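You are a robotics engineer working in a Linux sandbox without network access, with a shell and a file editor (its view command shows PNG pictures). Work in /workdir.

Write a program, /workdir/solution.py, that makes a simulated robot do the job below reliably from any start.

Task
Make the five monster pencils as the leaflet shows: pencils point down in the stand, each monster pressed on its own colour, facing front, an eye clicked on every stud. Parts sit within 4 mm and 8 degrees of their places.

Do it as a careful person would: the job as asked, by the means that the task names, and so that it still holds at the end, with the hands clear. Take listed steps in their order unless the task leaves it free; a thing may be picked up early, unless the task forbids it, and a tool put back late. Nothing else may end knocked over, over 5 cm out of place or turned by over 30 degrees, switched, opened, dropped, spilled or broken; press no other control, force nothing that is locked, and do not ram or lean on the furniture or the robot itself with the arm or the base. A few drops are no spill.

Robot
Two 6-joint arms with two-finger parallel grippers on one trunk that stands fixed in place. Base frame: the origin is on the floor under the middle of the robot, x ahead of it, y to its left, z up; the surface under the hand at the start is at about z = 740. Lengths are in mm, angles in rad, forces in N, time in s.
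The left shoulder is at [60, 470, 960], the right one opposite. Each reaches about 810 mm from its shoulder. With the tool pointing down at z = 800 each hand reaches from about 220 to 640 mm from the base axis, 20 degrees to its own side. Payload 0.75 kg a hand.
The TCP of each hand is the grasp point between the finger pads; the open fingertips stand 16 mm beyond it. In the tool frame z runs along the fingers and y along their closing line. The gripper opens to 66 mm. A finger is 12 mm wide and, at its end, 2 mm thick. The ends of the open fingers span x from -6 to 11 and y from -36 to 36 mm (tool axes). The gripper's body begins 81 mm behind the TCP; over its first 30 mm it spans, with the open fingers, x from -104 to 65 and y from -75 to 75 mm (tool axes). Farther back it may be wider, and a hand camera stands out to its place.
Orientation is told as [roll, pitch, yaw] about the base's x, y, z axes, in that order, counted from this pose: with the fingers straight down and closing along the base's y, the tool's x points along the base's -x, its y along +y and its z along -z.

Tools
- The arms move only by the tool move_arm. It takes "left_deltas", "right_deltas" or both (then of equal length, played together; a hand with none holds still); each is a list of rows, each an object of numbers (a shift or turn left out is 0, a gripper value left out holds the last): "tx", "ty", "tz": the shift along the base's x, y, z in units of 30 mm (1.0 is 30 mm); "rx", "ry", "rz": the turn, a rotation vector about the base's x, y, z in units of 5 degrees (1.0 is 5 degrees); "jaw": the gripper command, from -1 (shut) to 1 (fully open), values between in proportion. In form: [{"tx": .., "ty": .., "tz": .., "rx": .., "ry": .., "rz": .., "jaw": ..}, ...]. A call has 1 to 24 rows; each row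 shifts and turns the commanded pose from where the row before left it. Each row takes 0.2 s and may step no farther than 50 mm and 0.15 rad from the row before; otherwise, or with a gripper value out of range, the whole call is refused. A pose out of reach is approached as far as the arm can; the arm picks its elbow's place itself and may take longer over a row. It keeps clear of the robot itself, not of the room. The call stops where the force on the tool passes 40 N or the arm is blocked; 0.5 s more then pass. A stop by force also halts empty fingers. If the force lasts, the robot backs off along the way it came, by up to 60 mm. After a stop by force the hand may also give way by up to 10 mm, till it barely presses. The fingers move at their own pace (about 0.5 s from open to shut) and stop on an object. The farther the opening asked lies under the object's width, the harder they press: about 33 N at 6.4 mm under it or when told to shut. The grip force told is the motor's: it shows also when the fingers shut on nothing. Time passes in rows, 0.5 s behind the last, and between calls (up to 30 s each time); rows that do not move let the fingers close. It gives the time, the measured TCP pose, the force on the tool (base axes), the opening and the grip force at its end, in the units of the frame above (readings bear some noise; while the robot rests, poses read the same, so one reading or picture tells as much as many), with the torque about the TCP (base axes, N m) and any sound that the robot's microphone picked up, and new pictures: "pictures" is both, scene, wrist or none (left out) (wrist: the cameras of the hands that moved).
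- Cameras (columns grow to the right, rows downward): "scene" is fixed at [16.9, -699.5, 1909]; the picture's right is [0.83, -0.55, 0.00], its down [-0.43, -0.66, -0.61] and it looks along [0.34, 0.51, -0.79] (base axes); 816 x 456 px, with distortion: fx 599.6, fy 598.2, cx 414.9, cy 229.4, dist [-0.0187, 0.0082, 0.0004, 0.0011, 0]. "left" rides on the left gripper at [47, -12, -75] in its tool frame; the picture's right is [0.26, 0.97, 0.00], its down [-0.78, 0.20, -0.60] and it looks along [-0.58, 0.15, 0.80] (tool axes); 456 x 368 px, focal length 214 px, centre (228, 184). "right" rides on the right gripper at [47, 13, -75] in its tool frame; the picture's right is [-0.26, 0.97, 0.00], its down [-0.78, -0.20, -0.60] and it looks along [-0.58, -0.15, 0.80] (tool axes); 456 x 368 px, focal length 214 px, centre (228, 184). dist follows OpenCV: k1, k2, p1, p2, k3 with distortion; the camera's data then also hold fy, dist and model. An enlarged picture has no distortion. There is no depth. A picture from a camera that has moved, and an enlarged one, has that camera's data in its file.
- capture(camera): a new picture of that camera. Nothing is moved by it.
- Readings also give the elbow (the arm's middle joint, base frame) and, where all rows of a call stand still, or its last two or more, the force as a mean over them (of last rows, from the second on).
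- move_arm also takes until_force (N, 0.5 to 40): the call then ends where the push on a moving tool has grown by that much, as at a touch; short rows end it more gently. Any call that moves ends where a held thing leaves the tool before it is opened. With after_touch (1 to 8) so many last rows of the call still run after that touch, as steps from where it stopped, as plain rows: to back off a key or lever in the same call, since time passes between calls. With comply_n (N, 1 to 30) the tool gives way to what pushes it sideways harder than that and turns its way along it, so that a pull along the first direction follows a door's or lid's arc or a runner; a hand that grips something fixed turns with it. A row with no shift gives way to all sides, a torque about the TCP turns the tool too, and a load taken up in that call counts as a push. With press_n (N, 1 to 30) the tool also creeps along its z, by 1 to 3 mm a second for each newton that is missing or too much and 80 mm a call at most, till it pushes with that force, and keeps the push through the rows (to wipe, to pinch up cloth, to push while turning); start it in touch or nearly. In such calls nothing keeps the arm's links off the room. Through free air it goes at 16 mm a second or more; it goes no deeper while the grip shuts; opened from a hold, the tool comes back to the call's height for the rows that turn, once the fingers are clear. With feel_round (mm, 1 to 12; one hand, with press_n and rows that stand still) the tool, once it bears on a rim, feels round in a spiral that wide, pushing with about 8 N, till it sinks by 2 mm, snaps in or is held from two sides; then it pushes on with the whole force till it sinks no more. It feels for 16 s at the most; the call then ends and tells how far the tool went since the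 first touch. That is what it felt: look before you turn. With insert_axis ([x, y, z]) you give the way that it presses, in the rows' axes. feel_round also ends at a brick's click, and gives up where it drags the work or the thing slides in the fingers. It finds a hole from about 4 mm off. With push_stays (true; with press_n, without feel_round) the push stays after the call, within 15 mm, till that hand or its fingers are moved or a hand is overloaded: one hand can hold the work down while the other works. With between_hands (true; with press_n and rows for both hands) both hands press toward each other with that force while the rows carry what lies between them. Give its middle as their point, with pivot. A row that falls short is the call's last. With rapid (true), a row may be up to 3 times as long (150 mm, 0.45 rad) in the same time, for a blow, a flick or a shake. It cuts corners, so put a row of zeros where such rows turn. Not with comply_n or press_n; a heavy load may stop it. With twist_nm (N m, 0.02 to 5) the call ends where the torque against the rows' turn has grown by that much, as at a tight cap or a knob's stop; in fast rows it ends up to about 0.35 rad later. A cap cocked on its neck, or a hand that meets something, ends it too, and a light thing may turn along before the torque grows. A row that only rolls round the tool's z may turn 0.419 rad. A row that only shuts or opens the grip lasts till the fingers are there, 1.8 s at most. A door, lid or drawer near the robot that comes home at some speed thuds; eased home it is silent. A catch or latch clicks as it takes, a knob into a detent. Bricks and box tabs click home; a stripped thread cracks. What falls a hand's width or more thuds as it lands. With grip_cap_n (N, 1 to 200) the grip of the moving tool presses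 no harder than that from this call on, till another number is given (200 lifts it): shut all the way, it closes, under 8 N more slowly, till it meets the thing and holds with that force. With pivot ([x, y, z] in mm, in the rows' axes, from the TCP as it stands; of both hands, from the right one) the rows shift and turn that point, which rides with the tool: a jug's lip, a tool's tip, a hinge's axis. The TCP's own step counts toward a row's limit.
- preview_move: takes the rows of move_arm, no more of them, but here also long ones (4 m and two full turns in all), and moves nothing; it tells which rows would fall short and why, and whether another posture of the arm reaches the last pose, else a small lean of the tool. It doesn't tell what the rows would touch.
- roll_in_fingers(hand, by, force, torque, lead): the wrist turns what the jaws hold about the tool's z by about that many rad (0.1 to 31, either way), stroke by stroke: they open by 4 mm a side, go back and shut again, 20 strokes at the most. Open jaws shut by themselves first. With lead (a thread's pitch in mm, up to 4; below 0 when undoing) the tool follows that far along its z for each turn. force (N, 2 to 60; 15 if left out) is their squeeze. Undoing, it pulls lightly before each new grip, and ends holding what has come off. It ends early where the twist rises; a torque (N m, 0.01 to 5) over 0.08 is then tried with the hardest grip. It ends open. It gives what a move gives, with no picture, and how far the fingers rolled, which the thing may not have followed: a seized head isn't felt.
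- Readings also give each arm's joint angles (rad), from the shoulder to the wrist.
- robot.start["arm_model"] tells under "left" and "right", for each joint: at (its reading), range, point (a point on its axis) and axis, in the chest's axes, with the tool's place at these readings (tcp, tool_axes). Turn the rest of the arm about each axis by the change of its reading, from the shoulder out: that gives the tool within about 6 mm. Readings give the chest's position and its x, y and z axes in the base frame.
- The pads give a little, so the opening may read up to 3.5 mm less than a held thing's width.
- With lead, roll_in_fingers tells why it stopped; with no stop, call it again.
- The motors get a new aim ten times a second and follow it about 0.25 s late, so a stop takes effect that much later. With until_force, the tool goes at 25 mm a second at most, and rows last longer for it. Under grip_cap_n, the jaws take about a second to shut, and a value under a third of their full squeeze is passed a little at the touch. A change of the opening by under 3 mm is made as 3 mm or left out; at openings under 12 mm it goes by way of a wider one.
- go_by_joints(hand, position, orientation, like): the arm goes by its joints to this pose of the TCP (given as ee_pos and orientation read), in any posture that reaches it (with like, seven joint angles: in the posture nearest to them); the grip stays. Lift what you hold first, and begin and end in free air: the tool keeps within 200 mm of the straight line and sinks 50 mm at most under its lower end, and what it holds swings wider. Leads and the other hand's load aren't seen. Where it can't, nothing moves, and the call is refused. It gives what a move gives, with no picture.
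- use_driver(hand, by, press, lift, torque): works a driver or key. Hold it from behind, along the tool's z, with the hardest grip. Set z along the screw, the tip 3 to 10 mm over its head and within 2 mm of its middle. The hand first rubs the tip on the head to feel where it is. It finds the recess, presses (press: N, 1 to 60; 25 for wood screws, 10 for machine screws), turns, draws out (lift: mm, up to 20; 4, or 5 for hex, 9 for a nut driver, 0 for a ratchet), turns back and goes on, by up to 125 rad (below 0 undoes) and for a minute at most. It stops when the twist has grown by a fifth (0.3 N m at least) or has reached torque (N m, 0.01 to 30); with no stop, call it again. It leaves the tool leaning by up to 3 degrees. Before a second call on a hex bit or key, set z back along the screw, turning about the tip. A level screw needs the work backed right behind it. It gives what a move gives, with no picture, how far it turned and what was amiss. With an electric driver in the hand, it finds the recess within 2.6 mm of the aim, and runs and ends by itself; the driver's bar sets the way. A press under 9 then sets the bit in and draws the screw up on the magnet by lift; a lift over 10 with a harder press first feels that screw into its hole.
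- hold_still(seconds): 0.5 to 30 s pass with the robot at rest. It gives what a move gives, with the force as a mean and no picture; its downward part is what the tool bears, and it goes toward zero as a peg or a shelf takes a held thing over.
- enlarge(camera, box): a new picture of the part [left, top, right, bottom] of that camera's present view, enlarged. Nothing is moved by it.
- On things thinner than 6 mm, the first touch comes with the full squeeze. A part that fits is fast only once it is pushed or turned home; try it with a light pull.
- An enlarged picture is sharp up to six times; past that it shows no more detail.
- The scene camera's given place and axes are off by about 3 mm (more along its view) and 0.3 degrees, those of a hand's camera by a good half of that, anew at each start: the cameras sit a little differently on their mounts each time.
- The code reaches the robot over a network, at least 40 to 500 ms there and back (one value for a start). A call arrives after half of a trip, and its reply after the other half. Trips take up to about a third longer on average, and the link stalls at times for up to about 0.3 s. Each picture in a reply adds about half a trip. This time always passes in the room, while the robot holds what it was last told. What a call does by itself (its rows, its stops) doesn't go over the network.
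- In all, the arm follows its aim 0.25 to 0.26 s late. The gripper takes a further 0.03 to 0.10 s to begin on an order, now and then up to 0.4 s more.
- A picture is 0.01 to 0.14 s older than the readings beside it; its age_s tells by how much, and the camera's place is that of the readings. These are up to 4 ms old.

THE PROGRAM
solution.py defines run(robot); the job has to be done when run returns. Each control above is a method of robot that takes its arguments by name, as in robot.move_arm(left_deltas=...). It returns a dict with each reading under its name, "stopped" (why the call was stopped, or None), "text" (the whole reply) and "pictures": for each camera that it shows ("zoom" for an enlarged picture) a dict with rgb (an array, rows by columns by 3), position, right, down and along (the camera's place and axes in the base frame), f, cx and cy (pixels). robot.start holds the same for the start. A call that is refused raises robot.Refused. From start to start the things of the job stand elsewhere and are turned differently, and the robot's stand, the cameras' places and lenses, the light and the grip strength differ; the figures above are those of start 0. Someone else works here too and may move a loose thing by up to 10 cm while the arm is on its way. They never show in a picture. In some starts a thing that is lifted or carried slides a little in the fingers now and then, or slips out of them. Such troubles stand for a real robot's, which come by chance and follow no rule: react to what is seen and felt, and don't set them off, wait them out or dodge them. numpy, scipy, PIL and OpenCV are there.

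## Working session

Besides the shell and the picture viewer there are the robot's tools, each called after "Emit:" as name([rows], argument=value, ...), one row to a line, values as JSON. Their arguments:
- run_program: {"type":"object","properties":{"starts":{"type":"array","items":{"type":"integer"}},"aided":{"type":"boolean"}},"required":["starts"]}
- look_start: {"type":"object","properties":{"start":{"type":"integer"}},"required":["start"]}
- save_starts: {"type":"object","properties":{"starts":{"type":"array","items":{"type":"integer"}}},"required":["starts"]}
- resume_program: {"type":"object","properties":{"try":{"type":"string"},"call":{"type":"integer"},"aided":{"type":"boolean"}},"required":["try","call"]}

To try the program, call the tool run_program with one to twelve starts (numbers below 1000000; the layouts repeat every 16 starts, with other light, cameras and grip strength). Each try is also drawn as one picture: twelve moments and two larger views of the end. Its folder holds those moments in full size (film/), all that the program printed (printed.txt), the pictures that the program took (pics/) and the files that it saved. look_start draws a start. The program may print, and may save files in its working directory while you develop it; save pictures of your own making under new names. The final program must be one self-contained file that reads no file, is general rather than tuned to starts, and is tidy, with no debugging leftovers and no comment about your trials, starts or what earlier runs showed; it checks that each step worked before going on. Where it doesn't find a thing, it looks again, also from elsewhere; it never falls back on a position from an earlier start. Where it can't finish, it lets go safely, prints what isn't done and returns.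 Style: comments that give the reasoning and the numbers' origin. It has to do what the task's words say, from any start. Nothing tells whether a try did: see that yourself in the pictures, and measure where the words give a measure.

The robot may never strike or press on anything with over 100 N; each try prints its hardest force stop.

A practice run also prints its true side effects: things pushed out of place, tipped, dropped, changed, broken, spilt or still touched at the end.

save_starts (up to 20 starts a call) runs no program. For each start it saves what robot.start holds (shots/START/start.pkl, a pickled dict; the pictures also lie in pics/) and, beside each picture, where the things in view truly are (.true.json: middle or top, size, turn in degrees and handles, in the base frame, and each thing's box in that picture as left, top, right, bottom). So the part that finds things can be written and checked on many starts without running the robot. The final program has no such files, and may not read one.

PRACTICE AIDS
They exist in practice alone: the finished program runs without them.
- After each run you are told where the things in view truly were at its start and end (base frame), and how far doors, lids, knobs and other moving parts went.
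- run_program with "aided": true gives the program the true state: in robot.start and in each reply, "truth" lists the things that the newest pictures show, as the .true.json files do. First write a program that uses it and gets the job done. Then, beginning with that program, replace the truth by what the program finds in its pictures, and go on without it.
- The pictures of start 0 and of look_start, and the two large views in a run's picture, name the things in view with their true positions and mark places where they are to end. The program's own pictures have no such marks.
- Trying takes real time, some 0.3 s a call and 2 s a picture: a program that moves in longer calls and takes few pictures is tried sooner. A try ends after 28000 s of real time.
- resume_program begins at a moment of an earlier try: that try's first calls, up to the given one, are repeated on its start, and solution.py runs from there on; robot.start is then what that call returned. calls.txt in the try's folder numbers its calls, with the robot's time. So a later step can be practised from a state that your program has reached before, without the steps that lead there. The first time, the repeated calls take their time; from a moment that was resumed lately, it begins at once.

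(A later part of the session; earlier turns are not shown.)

View /tmp/a.png

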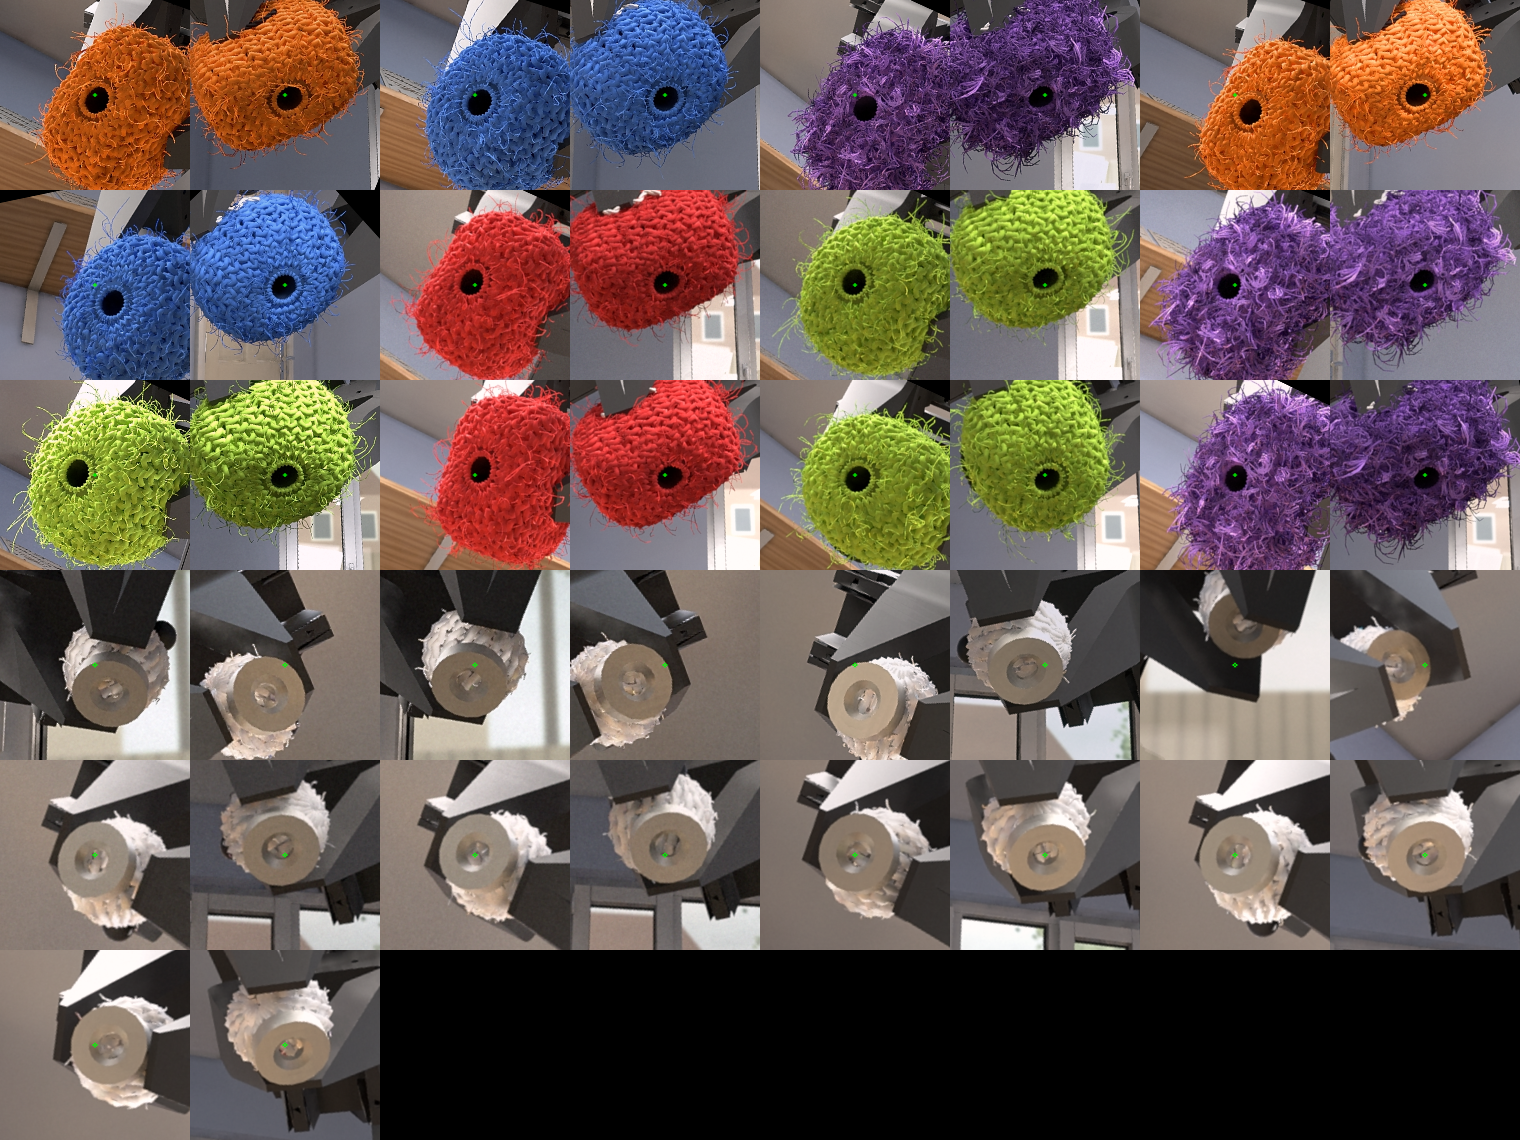

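```bash
cd /workdir; wc -l src/*.py; cat build.py; cat src/a_geo.py src/b_arm.py
```

```text
   95 src/a_geo.py
  407 src/b_arm.py
  108 src/c_cal.py
  153 src/d_see.py
  102 src/e_find.py
   93 src/f_close.py
   58 src/g_world.py
  107 src/h_plan.py
   79 src/i_survey.py
   74 src/j_look.py
  111 src/k_job.py
   27 src/s_dev.py
   10 src/t_1.py
   33 src/t_2.py
   17 src/t_3.py
   17 src/t_cal.py
   13 src/t_close.py
 1504 total
"""python3 build.py [final] [extra files...]: join src/[a-s]_*.py (+ extras) into solution.py"""
import sys,glob,re
final='final' in sys.argv; extra=[a for a in sys.argv[1:] if a.endswith('.py')]; ck=[a for a in sys.argv[1:] if ':' in a]
files=sorted(glob.glob('/workdir/src/[a-s]_*.py'))+['/workdir/src/'+e for e in extra]
out=[]
for f in files:
    for l in open(f):
        if l.rstrip().endswith('#dev'):
            if not final: out.append(l)
        elif l.lstrip().startswith('#final '):
            if final: out.append(l.replace('#final ',''))
        else: out.append(l)
s=''.join(out)
for c in ck:
    import base64,pickle
    r,n=c.split(':'); b=open(f'/workdir/runs/{r}/ck_{n}.pkl','rb').read(); s+='\nBLOB=%r\n'%base64.b64encode(b); print('resume',r,'call',pickle.loads(b)[0])
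if final: s=re.sub(r'\n{4,}','\n\n\n',s).rstrip()+'\n'
open('/workdir/solution.py','w').write(s)
"""Make the five monster pencils: pencils into the stand, monsters onto them, eyes onto the studs.

Lengths are in mm, angles in rad unless a name or comment says degrees, all in the base frame.
"""
import itertools
from typing import NamedTuple

import cv2
import numpy as np
from scipy.sparse import coo_matrix
from scipy.sparse.csgraph import connected_components
from scipy.spatial.transform import Rotation
import pickle, time, os  #dev
np.set_printoptions(suppress=True, precision=1, linewidth=200)  #dev
OUT = open(os.environ.get('LOGF', 'o.txt'), 'w', buffering=1)  #dev
def log(*a): print(*[round(float(x), 2) if isinstance(x, (float, np.floating)) else x for x in a], file=OUT)  #dev

# ---------------------------------------------------------------- geometry

UP = np.array([0., 0., 1.])
DOWNWARD = np.diag([-1., 1., -1.])      # the tool's axes where its orientation reads [0, 0, 0]
norm = np.linalg.norm


class Trouble(Exception):
    """A step could not be done as planned; the message says what was seen."""


def unit(v):
    return v / norm(v, axis=-1, keepdims=True)


def turn(axis, angle):
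    """Rotation about base axis 0, 1 or 2; an array of angles gives an array of matrices."""
    i, j = (axis + 1) % 3, (axis + 2) % 3
    R = np.zeros(np.shape(angle) + (3, 3))
    R[..., axis, axis] = 1
    R[..., i, i] = R[..., j, j] = np.cos(angle)
    R[..., j, i] = np.sin(angle)
    R[..., i, j] = -np.sin(angle)
    return R


def rotation(vector):
    return Rotation.from_rotvec(vector).as_matrix()


def turn_between(R0, R1):
    """Rotation vector, in base axes, that takes R0 to R1."""
    return Rotation.from_matrix(R1 @ np.swapaxes(R0, -1, -2)).as_rotvec()


def tool(azimuth, tilt, roll=0):
    """Tool axes, from degrees: the fingers lean `tilt` from straight down toward `azimuth`.

    With roll 0 they close level and the hand's camera is on the underside.
    """
    a, t, r = (np.radians(x) for x in (azimuth, tilt, roll))
    return turn(2, a) @ turn(1, -t) @ DOWNWARD @ turn(2, r)


def heading(v):
    return np.arctan2(v[..., 1], v[..., 0])


def wrap(angle):
    return (angle + np.pi) % (2 * np.pi) - np.pi


def combinations(*values):
    """Every combination of the given values, as one flat array for each argument."""
    return [g.ravel() for g in np.meshgrid(*values, indexing='ij')]


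def solid(centre, half=(0, 0, 0), radius=0., axes=np.eye(3)):
    """A box of the given half sizes, grown by `radius`: so also a ball or a rod."""
    return np.r_[centre, half, radius, axes.ravel()]


def rod(a, b, radius):
    z = unit(b - a)
    x = unit(np.cross(z, [0.36, 0.48, 0.8]))
    return solid((a + b) / 2, (0, 0, norm(b - a) / 2), radius, np.stack([x, np.cross(z, x), z], 1))


def distance(points, solids):
    """How far each point is from the nearest of the solids; below zero inside one."""
    best = np.full(points.shape[:-1], np.inf)
    for s in solids:
        beyond = np.abs((points - s[:3]) @ s[7:].reshape(3, 3)) - s[3:6]
        d = np.sqrt((np.maximum(beyond, 0) ** 2).sum(-1)) + np.minimum(beyond.max(-1), 0) - s[6]
        best = np.minimum(best, d)
    return best


# ---------------------------------------------------------------- the arms

# Link lengths and joint ranges are those of robot.start["arm_model"], less its idle third joint.
# The wrist's pitch is kept above 0.25: at zero two axes line up and rows stall.
UPPER_ARM = np.array([59.55, 0., 300.])
FOREARM, HAND = 300., 199.7
LOWEST = np.array([-3.0, -1.75, 0.3, -2.98, 0.25, -2.98])
HIGHEST = np.array([3.0, 1.17, 2.95, 2.98, 2.1, 2.98])
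# Measured on the joints: how far an aim has to reverse before the joint follows (friction),
# how far a joint hangs under its aim, and how far it gives for each N mm of load.
PLAY = np.array([5, 34, 12, 7, 7, 7]) * 1e-3
SAG = np.array([0, 16, 5, 0, 2, 0]) * 1e-3
GIVE = np.array([4, 5, 1.5, 17, 3.5, 40]) * 1e-6
OPEN = 66.
PARKED = np.array([0.25, -0.5, 2.1, 0., 1.3, 0.2])      # drawn back, high over its own side


def hand_balls(side, gap):
    """Balls (x, y, z, radius in tool axes) that fill the hand at an opening.

    A finger is a wedge, 17 wide and 2.5 thick at its end and 58 by 20 at its root. Behind the
    fingers come their rail, the motor, the camera on one side and its counterweight on the other.
    """
    balls = []
    for z, across, finger in itertools.product((16, 12, 7, 0, -9, -21, -36, -54), (-1, 0, 1), (-1, 1)):
        back = 17 - z
        radius = 1.25 + 0.128 * back
        balls.append((2.5 - 0.035 * back + across * (8.5 + 0.3 * back - radius),
                      finger * (gap / 2 + 1.25 + 0.238 * back), z, radius))
    balls += [(x, y, -84, 13) for x in (-6, 18) for y in np.linspace(-63, 63, 8)]
    balls += [(-3, 0, z, 40) for z in (-125, -160, -200)]
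    balls += [(53, 15 * side, -81, 17), (38, 12 * side, -95, 16), (-82, 0, -105, 30), (-50, 0, -120, 22)]
    return np.array(balls, float)


class Grip(NamedTuple):
    """A part's origin and axes in the tool's axes; or arrays of them, for many grips."""
    at: np.ndarray
    axes: np.ndarray

    def pose(self, place, axes):
        """The tool's pose when the part has this one."""
        R = axes @ np.swapaxes(self.axes, -1, -2)
        return place - (R @ self.at[..., None])[..., 0], R

    def only(self, index):
        return Grip(self.at[index], self.axes[index])


class Arm:
    """One arm: its kinematics, what it must keep clear of, and its moves.

    `q` are the true joint angles (the readings plus the calibrated offsets). The tool
    move_arm takes shifts of a commanded pose; `aim` is that pose, kept as joint readings.
    """

    def __init__(self, rig, name):
        self.rig, self.name = rig, name
        self.side = 1 if name == 'right' else -1
        self.shoulder = np.array([60., -470. * self.side, 960.])
        self.offset = np.zeros(6)
        self.slack = np.zeros(6)        # which end of its play each joint lies at
        self.held = self.grip = None    # the part in the hand, and how it sits there
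        self.balance = np.ones(3)       # the camera's white balance
        self.reading = None
        start = rig.robot.start
        self.read(start)
        self.aim = self.reading.copy()
        p, R = self.pose()
        camera = (start.get('pictures') or {}).get(name) or rig.robot.capture(camera=name)['pictures'][name]  #dev
        #final camera = start['pictures'][name]
        axes = Rotation.from_matrix(np.stack([camera[k] for k in ('right', 'down', 'along')], 1)).as_matrix()
        self.mount = self.told_mount = R.T @ (camera['position'] - p), R.T @ axes
        self.lens = camera['f'], np.array([camera['cx'], camera['cy']]), np.array(camera['rgb'].shape[1::-1])

    # -- kinematics

    def chain(self, q):
        """Elbow, wrist, TCP and tool axes for one set of joint angles or an array of them."""
        waist = turn(2, self.side * q[..., 0])
        elbow = self.shoulder + waist @ turn(1, q[..., 1]) @ UPPER_ARM
        forearm = waist @ turn(1, q[..., 1] + q[..., 2])
        wrist = elbow + FOREARM * forearm[..., 2]
        R = forearm @ turn(2, self.side * q[..., 3]) @ turn(1, q[..., 4]) @ turn(2, self.side * q[..., 5])
        return elbow, wrist, wrist + HAND * R[..., 2], R

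    def joints(self, p, R):
        """Joint angles for tool poses, elbow up and wrist pitched forward; NaN out of reach."""
        w = p - HAND * R[..., 2] - self.shoulder
        upper, crank = norm(UPPER_ARM), np.arctan2(UPPER_ARM[0], UPPER_ARM[2])
        bend = np.arccos(np.clip(((w * w).sum(-1) - upper ** 2 - FOREARM ** 2) / (2 * upper * FOREARM), -1, 1))
        lean = (np.arctan2(norm(w[..., :2], axis=-1), w[..., 2])
                - np.arctan2(FOREARM * np.sin(bend), upper + FOREARM * np.cos(bend)))
        M = np.swapaxes(turn(2, heading(w)) @ turn(1, lean + bend), -1, -2) @ R
        q = np.stack([self.side * heading(w), lean - crank, bend + crank,
                      self.side * np.arctan2(M[..., 1, 2], M[..., 0, 2]), np.arccos(np.clip(M[..., 2, 2], -1, 1)),
                      self.side * np.arctan2(M[..., 2, 1], -M[..., 2, 0])], -1)
        return np.where(((q > LOWEST) & (q < HIGHEST)).all(-1, keepdims=True), q, np.nan)

    def jacobian(self, q, point=np.zeros(3)):
        """Shift of a point of the tool (three rows) and its turn (three more) for each joint."""
        _, _, p, R = self.chain(np.r_[[q], q + 1e-5 * np.eye(6)])
        p = p + R @ point
        return np.c_[p[1:] - p[0], turn_between(R[0], R[1:])].T / 1e-5

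    @staticmethod
    def strain(q):
        """Zero well within the joints' ranges, one at an end of one, infinite out of reach."""
        margin = np.minimum(q - LOWEST, HIGHEST - q)
        return np.nan_to_num((np.maximum(1 - margin / 0.35, 0) ** 2).sum(-1), nan=np.inf)

    @property
    def q(self):
        return self.reading + self.offset

    def pose(self):
        return self.chain(self.q)[2:]

    def where(self, point):
        p, R = self.pose()
        return p + R @ point

    def local(self, point):
        p, R = self.pose()
        return R.T @ (point - p)

    def read(self, reply):
        """Take over a reply. The joint readings are coarse (1.5 mrad), so the told pose refines them."""
        q = np.delete(reply[self.name + '_joint angles'], 2)
        _, _, p, R = self.chain(q)
        told = Rotation.from_euler('xyz', reply[self.name + '_orientation']).as_matrix() @ DOWNWARD
        weight = 1 / np.repeat([0.12, 1e-3, 6e-4], [3, 3, 6])
        miss = np.r_[reply[self.name + '_ee_pos'] - p, turn_between(R, told), np.zeros(6)]
        q = q + np.linalg.lstsq(np.r_[self.jacobian(q), np.eye(6)] * weight[:, None], miss * weight, rcond=None)[0]
        if self.reading is not None:    # a joint that creeps toward its aim uses up its slack
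            self.slack = np.clip(self.slack - (q - self.reading), -PLAY / 2, PLAY / 2)
        self.reading = q
        self.gap = reply[self.name + '_finger_gap']
        self.force = np.array(reply.get(self.name + '_mean force', reply[self.name + '_force']))
        if self.held:
            self.held.place, self.held.axes = self.where(self.grip.at), self.pose()[1] @ self.grip.axes

    def hold(self, part):
        """Note that the part, where it now is, rides with the tool."""
        self.held, self.grip = part, Grip(self.local(part.place), self.pose()[1].T @ part.axes)

    # -- keeping clear

    def solids(self, q=None):
        """This arm as an obstacle for the other one."""
        elbow, wrist, p, R = self.chain(self.q if q is None else q)
        half = self.gap / 2
        return ([rod(self.shoulder, elbow, 55), rod(elbow, wrist, 48), rod(wrist, p - 125 * R[:, 2], 42),
                 solid(p + R @ [6, 0, -84], (24, 75, 12), 0, R),
                 solid(p + R @ [0, 0, -50], (24, half + 22, 22), 3, R),
                 solid(p + R @ [2, 0, -18], (15, half + 12, 12), 2, R),
                 solid(p + R @ [2, 0, 5], (9, half + 5, 11), 1, R)]
                + [solid(p + R @ b[:3], radius=b[3]) for b in hand_balls(self.side, 0)[-4:]])

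    def clearance(self, q, solids, gap=None):
        """Least distance of hand, forearm and load from the solids; -inf for a pose out of reach."""
        q = np.atleast_2d(q)
        clear = np.full(len(q), -np.inf)
        reached = ~np.isnan(q[:, 0])
        elbow, wrist, p, R = self.chain(q[reached])
        balls = hand_balls(self.side, self.gap if gap is None else gap)
        if self.held and gap is None:
            load = self.held.balls()
            balls = np.r_[balls, np.c_[self.grip.at + load[:, :3] @ self.grip.axes.T, load[:, 3]]]
        forearm = elbow[:, None] + np.linspace(0, 0.85, 6)[:, None] * (wrist - elbow)[:, None]
        points = np.concatenate([p[:, None] + balls[:, :3] @ np.swapaxes(R, 1, 2), forearm], 1)
        clear[reached] = (distance(points, solids) - np.r_[balls[:, 3], np.full(6, 45)]).min(1, initial=np.inf)
        return clear

    def obstacles(self, without=()):
        return self.rig.world.solids((self.held, *without)) + self.rig.other(self).solids()

    def between(self, q0, q1, step):
        """Joint angles from q0 (left out) to q1, so close that no part of the hand moves over `step`."""
        lever = np.array([650, 650, 480, 220, 220, 130])
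        n = int(max(norm((q1 - q0) * lever) / step, np.abs(q1 - q0).sum() / 0.145)) + 1   # a row turns 0.15 at most
        return q0 + (q1 - q0) * np.arange(1, n + 1)[:, None] / n

    def route(self, goal, solids):
        """Corners of a clear way in joint space: straight, or by random poses above the two ends."""
        ends = np.array([self.q, goal])
        at_ends = self.clearance(ends, solids)
        tcp = self.chain(ends)[2]

        def clear(q0, q1):
            # 22 mm covers the arm's lag and sag; next to an end the room there has to do
            way = self.between(q0, q1, 14)
            from_ends = norm(self.chain(way)[2][:, None] - tcp, axis=2)
            wanted = np.minimum((at_ends - 2 + 0.1 * from_ends).min(1), 22)
            return (self.clearance(way, solids) > wanted).all()

        if clear(*ends):
            return [goal]
        rng = np.random.default_rng(self.rig.calls)
        trees = [[[ends[0]]], [[ends[1]]]]
        for attempt in range(600):
            k = attempt % 2
            branch = trees[k][rng.integers(len(trees[k]))] if attempt > 30 else trees[k][0]
            _, _, p, R = self.chain(branch[-1])
            via = self.joints(p + rng.uniform([-120, -50, -10], [10, 50, 140]), rotation(rng.normal(0, 0.12, 3)) @ R)
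            if np.isnan(via[0]) or attempt % 5 == 4:
                via = branch[-1] + rng.uniform(0.1, 0.7, 6) * (PARKED - branch[-1])
            if not clear(branch[-1], via):
                continue
            trees[k].append(branch + [via])
            for far in trees[1 - k][:1] + trees[1 - k][1:][-3:]:
                if clear(via, far[-1]):
                    corners = trees[k][-1] + far[::-1]
                    return (corners[::-1] if k else corners)[1:]
        raise Trouble('no clear way for the %s arm' % self.name)

    # -- moving

    def send(self, aims, hold=0, jaw=None, **options):
        """Play joint aims as rows, then `hold` still rows. Gives the last reply."""
        _, _, p, R = self.chain(np.array([self.aim, *aims]))
        rows = []
        if len(aims):
            steps = np.c_[np.diff(p, axis=0) / 30, np.degrees(turn_between(R[:-1], R[1:])) / 5]
            rows = [dict(zip(('tx', 'ty', 'tz', 'rx', 'ry', 'rz'), step)) for step in steps.tolist()]
        rows += [{'tx': 0.} for _ in range(hold)]
        if jaw is not None:
            rows[0]['jaw'] = float(np.clip(2 * jaw / OPEN - 1, -1, 1))
        for first in range(0, len(rows), 24):
            reply = self.rig.call('move_arm', **{self.name + '_deltas': rows[first:first + 24]}, **options)
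            if reply['stopped']:        # the robot then takes the measured pose as the commanded one
                self.aim, self.slack = self.reading.copy(), np.zeros(6)
                raise Trouble('the %s arm was stopped: %s' % (self.name, reply['stopped']))
        if len(aims):
            self.aim = aims[-1].copy()
        return reply

    def follow(self, way, step, anew=False, **options):
        """Go through true joint angles. Each aim leads its joint by half the play, so none lags.

        A short move keeps the sag that the arm has now; a long one (`anew`) starts from the usual.
        """
        hang = -SAG if anew else self.aim - self.reading - self.slack
        slack, last, aims = self.slack, self.q, [self.aim]
        for q, size in zip(way, np.broadcast_to(step, len(way))):
            slack, last = np.clip(slack + 6 * (q - last), -PLAY / 2, PLAY / 2), q
            aims += list(self.between(aims[-1], q - self.offset + hang + slack, min(size, 28)))
        reply = self.send(aims[1:], **options)
        self.slack = slack
        return reply

    def travel(self, goal, without=(), **options):
        """Go to joint angles by a clear way, slowly where things are near."""
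        solids = self.obstacles(without)
        corners = [self.q] + self.route(goal, solids)
        way = np.concatenate([self.between(a, b, 24) for a, b in zip(corners, corners[1:])])
        room = self.clearance(way, solids)
        log('  travel', self.name, self.chain(goal)[2], len(corners) - 2, 'room', room.min())  #dev
        return self.follow(way, np.clip(0.6 * room, 8, 28), anew=True, **options)

    def straight(self, p, R):
        """Joint angles along a straight line of the tool, about every 5 mm."""
        p0, R0 = self.pose()
        swing = turn_between(R0, R)
        share = np.linspace(0, 1, int(max(norm(p - p0) / 5, norm(swing) / 0.03)) + 2)[1:, None]
        return self.joints(p0 + share * (p - p0), rotation(share * swing) @ R0)

    def slide(self, p, R=None, step=10, **options):
        """Move the tool straight to a pose, `step` mm a row."""
        way = self.straight(p, self.pose()[1] if R is None else R)
        if np.isnan(way).any() or np.abs(np.diff(np.r_[[self.q], way], axis=0)).max() > 0.4:
            raise Trouble('the %s arm cannot go straight there' % self.name)
        stride = max(1, int(step / 8))
        return self.follow(way[::-stride][::-1], 1.6 * step, **options)

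    def settle(self, point, target, R, within=(0.4, 0.4, 1.2, 0.035, 0.035, 0.05), tries=8):
        """Bring a point of the tool to a target by the readings. Gives the miss that is left.

        A joint that has to reverse first crosses its play, which is uncertain; so each try
        uses the set of joints that promises the least miss, that uncertainty counted in.
        """
        within = np.array(within)
        for attempt in range(tries + 1):
            miss = np.r_[target - self.where(point), turn_between(self.pose()[1], R)]
            if (np.abs(miss) < within).all() or attempt == tries:
                log('   settle', self.name, attempt, miss[:3], np.degrees(miss[3:]))  #dev
                return miss[:3]
            J, wanted = self.jacobian(self.q, point) / within[:, None], miss / within
            used = np.array(list(itertools.product((0., 1.), repeat=6))[1:])
            Js = J * used[:, None]
            moves = np.linalg.solve(np.swapaxes(Js, 1, 2) @ Js + 100 * np.eye(6), (wanted @ Js)[..., None])[..., 0]
            cross = (np.sign(moves) * PLAY / 2 - self.slack) * used
            doubt = norm(J, axis=0) * (0.12 * np.abs(cross) + 0.15 * np.abs(moves))
            best = np.argmin(((moves @ J.T - wanted) ** 2 + doubt ** 2).sum(1))
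            change, before, slack = moves[best] + 0.7 * cross[best], self.reading, self.slack
            self.send(self.between(self.aim, self.aim + change, 20), hold=1)
            went = self.reading - before
            self.slack = np.where((np.abs(went) > 2e-3) & (went * change > 0), np.sign(change) * PLAY / 2,
                                  np.clip(slack + change - went, -PLAY / 2, PLAY / 2))

    def sink(self, point, over, depth):
        """Lower the aim by `depth` with the shoulder alone, so that it never crosses its play.

        Waist and wrist, which have little play, keep a point of the tool over a place.
        """
        J, light = self.jacobian(self.q, point), [0, 3, 4]
        change = np.eye(6)[1] * depth / -J[2, 1]
        change[light] = 0.6 * np.linalg.pinv(J[:2, light]) @ (over - self.where(point))[:2]
        self.slack[1] = PLAY[1] / 2
        return self.send(self.between(self.aim, self.aim + change, 8), hold=1)

    def push(self, point, unloaded):
        """The push downward at a point of the tool, from how much more than `unloaded` the shoulder lags."""
        return (self.aim - self.reading - unloaded)[1] / (GIVE[1] * -self.jacobian(self.q, point)[2, 1])

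    def fingers(self, gap, **options):
        return self.send([], hold=4, jaw=gap, **options)

    def park(self):
        if norm(self.q - PARKED) > 0.2:
            self.travel(PARKED)

    # -- its camera

    def view(self, picture, reading=None):
        _, _, p, R = self.chain(self.q if reading is None else reading + self.offset)
        view = View(picture, p + R @ self.mount[0], R @ self.mount[1], self.balance)
        balls = hand_balls(self.side, self.gap)[:48]
        for finger in balls[0::2], balls[1::2]:
            skin = finger[:, None, :3] + (finger[:, None, 3:] + 1) * np.r_[np.eye(3), -np.eye(3)]
            outline = np.clip(view.project(p + skin.reshape(-1, 3) @ R.T), -9999, 9999)
            cv2.fillConvexPoly(view.open, cv2.convexHull(outline.astype(np.int32)), 0)
        return view

    def picture(self):
        """The whole picture, taken at rest."""
        return self.send([], hold=1, pictures='wrist')['pictures'][self.name]

    def zoom(self, point, half):
        """An enlarged picture of all within `half` mm of a point."""
        p, R = self.pose()
        f, middle, size = self.lens
        seen = (point - p - R @ self.mount[0]) @ R @ self.mount[1]
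        at = f * seen[:2] / max(seen[2], 1) + middle
        if (at < 0).any() or (at > size).any():
            raise Trouble('the %s camera does not face the thing' % self.name)
        # off the axis the picture is stretched; six times enlarged is as sharp as it gets
        scale = np.clip(2 * f * half * norm(seen) / seen[2] ** 2 / size[1], 1 / 6, 1)
        corner = np.clip(at - size * scale / 2, 0, size * (1 - scale))
        box = np.r_[corner, corner + size * scale].round().astype(int).tolist()
        return self.rig.kept(self.view(self.rig.call('enlarge', camera=self.name, box=box)['pictures']['zoom']))  #dev
        #final return self.view(self.rig.call('enlarge', camera=self.name, box=box)['pictures']['zoom'])


class View:
    """A picture with the calibrated place and axes (right, down, along) of its camera.

    `open` marks what the hand's own fingers leave free.
    """

    def __init__(self, picture, place, axes, balance):
        self.rgb = np.minimum(picture['rgb'] * balance, 255).astype(np.uint8)
        self.place, self.axes, self.open = place, axes, np.ones(self.rgb.shape[:2], np.uint8)
        self.f, self.middle = picture['f'], np.array([picture['cx'], picture['cy']])

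    def project(self, points):
        seen = (points - self.place) @ self.axes
        return self.f * seen[..., :2] / np.maximum(seen[..., 2:], 1e-3) + self.middle

    def rays(self, pixels):
        flat = (np.asarray(pixels) - self.middle) / self.f
        return unit(np.concatenate([flat, np.ones_like(flat[..., :1])], -1) @ self.axes.T)

    def sample(self, points, image=None):
        """The picture (or one made from it) at a 2D array of points; zero outside it."""
        at = np.clip(self.project(points) - 0.5, -9, 9999).astype(np.float32)
        return cv2.remap(self.rgb if image is None else image, at[..., 0], at[..., 1], cv2.INTER_LINEAR)


class Rig:
    """The robot's two arms and the world that they work in."""

    def __init__(self, robot, world):
        self.robot, self.world, self.calls = robot, world, 0
        self.truth, self.nviews, self.tag = robot.start.get('truth'), 0, ''  #dev
        self.arms = Arm(self, 'left'), Arm(self, 'right')

    def other(self, arm):
        return self.arms[arm is self.arms[0]]

    def call(self, name, **arguments):
        reply = getattr(self.robot, name)(**arguments)
        self.calls += 1
        self.truth = reply.get('truth', self.truth)  #dev
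        for line in reply['text'].split('\n'):  #dev
            if not line.startswith(('time', 'left', 'right', 'chest', 'taken', 'stops so')) and 'times; it' not in line: log('    >>', self.calls, line)  #dev
        if 'left_joint angles' in reply:
            for arm in self.arms:
                arm.read(reply)
        return reply

    def kept(self, view):  #dev
        self.nviews += 1; view.n = self.nviews; view.truth = self.truth; view.tag = self.tag  #dev
        with open('views.pkl', 'ab') as f: pickle.dump({**view.__dict__, 'call': self.calls}, f)  #dev
        return view  #dev
```

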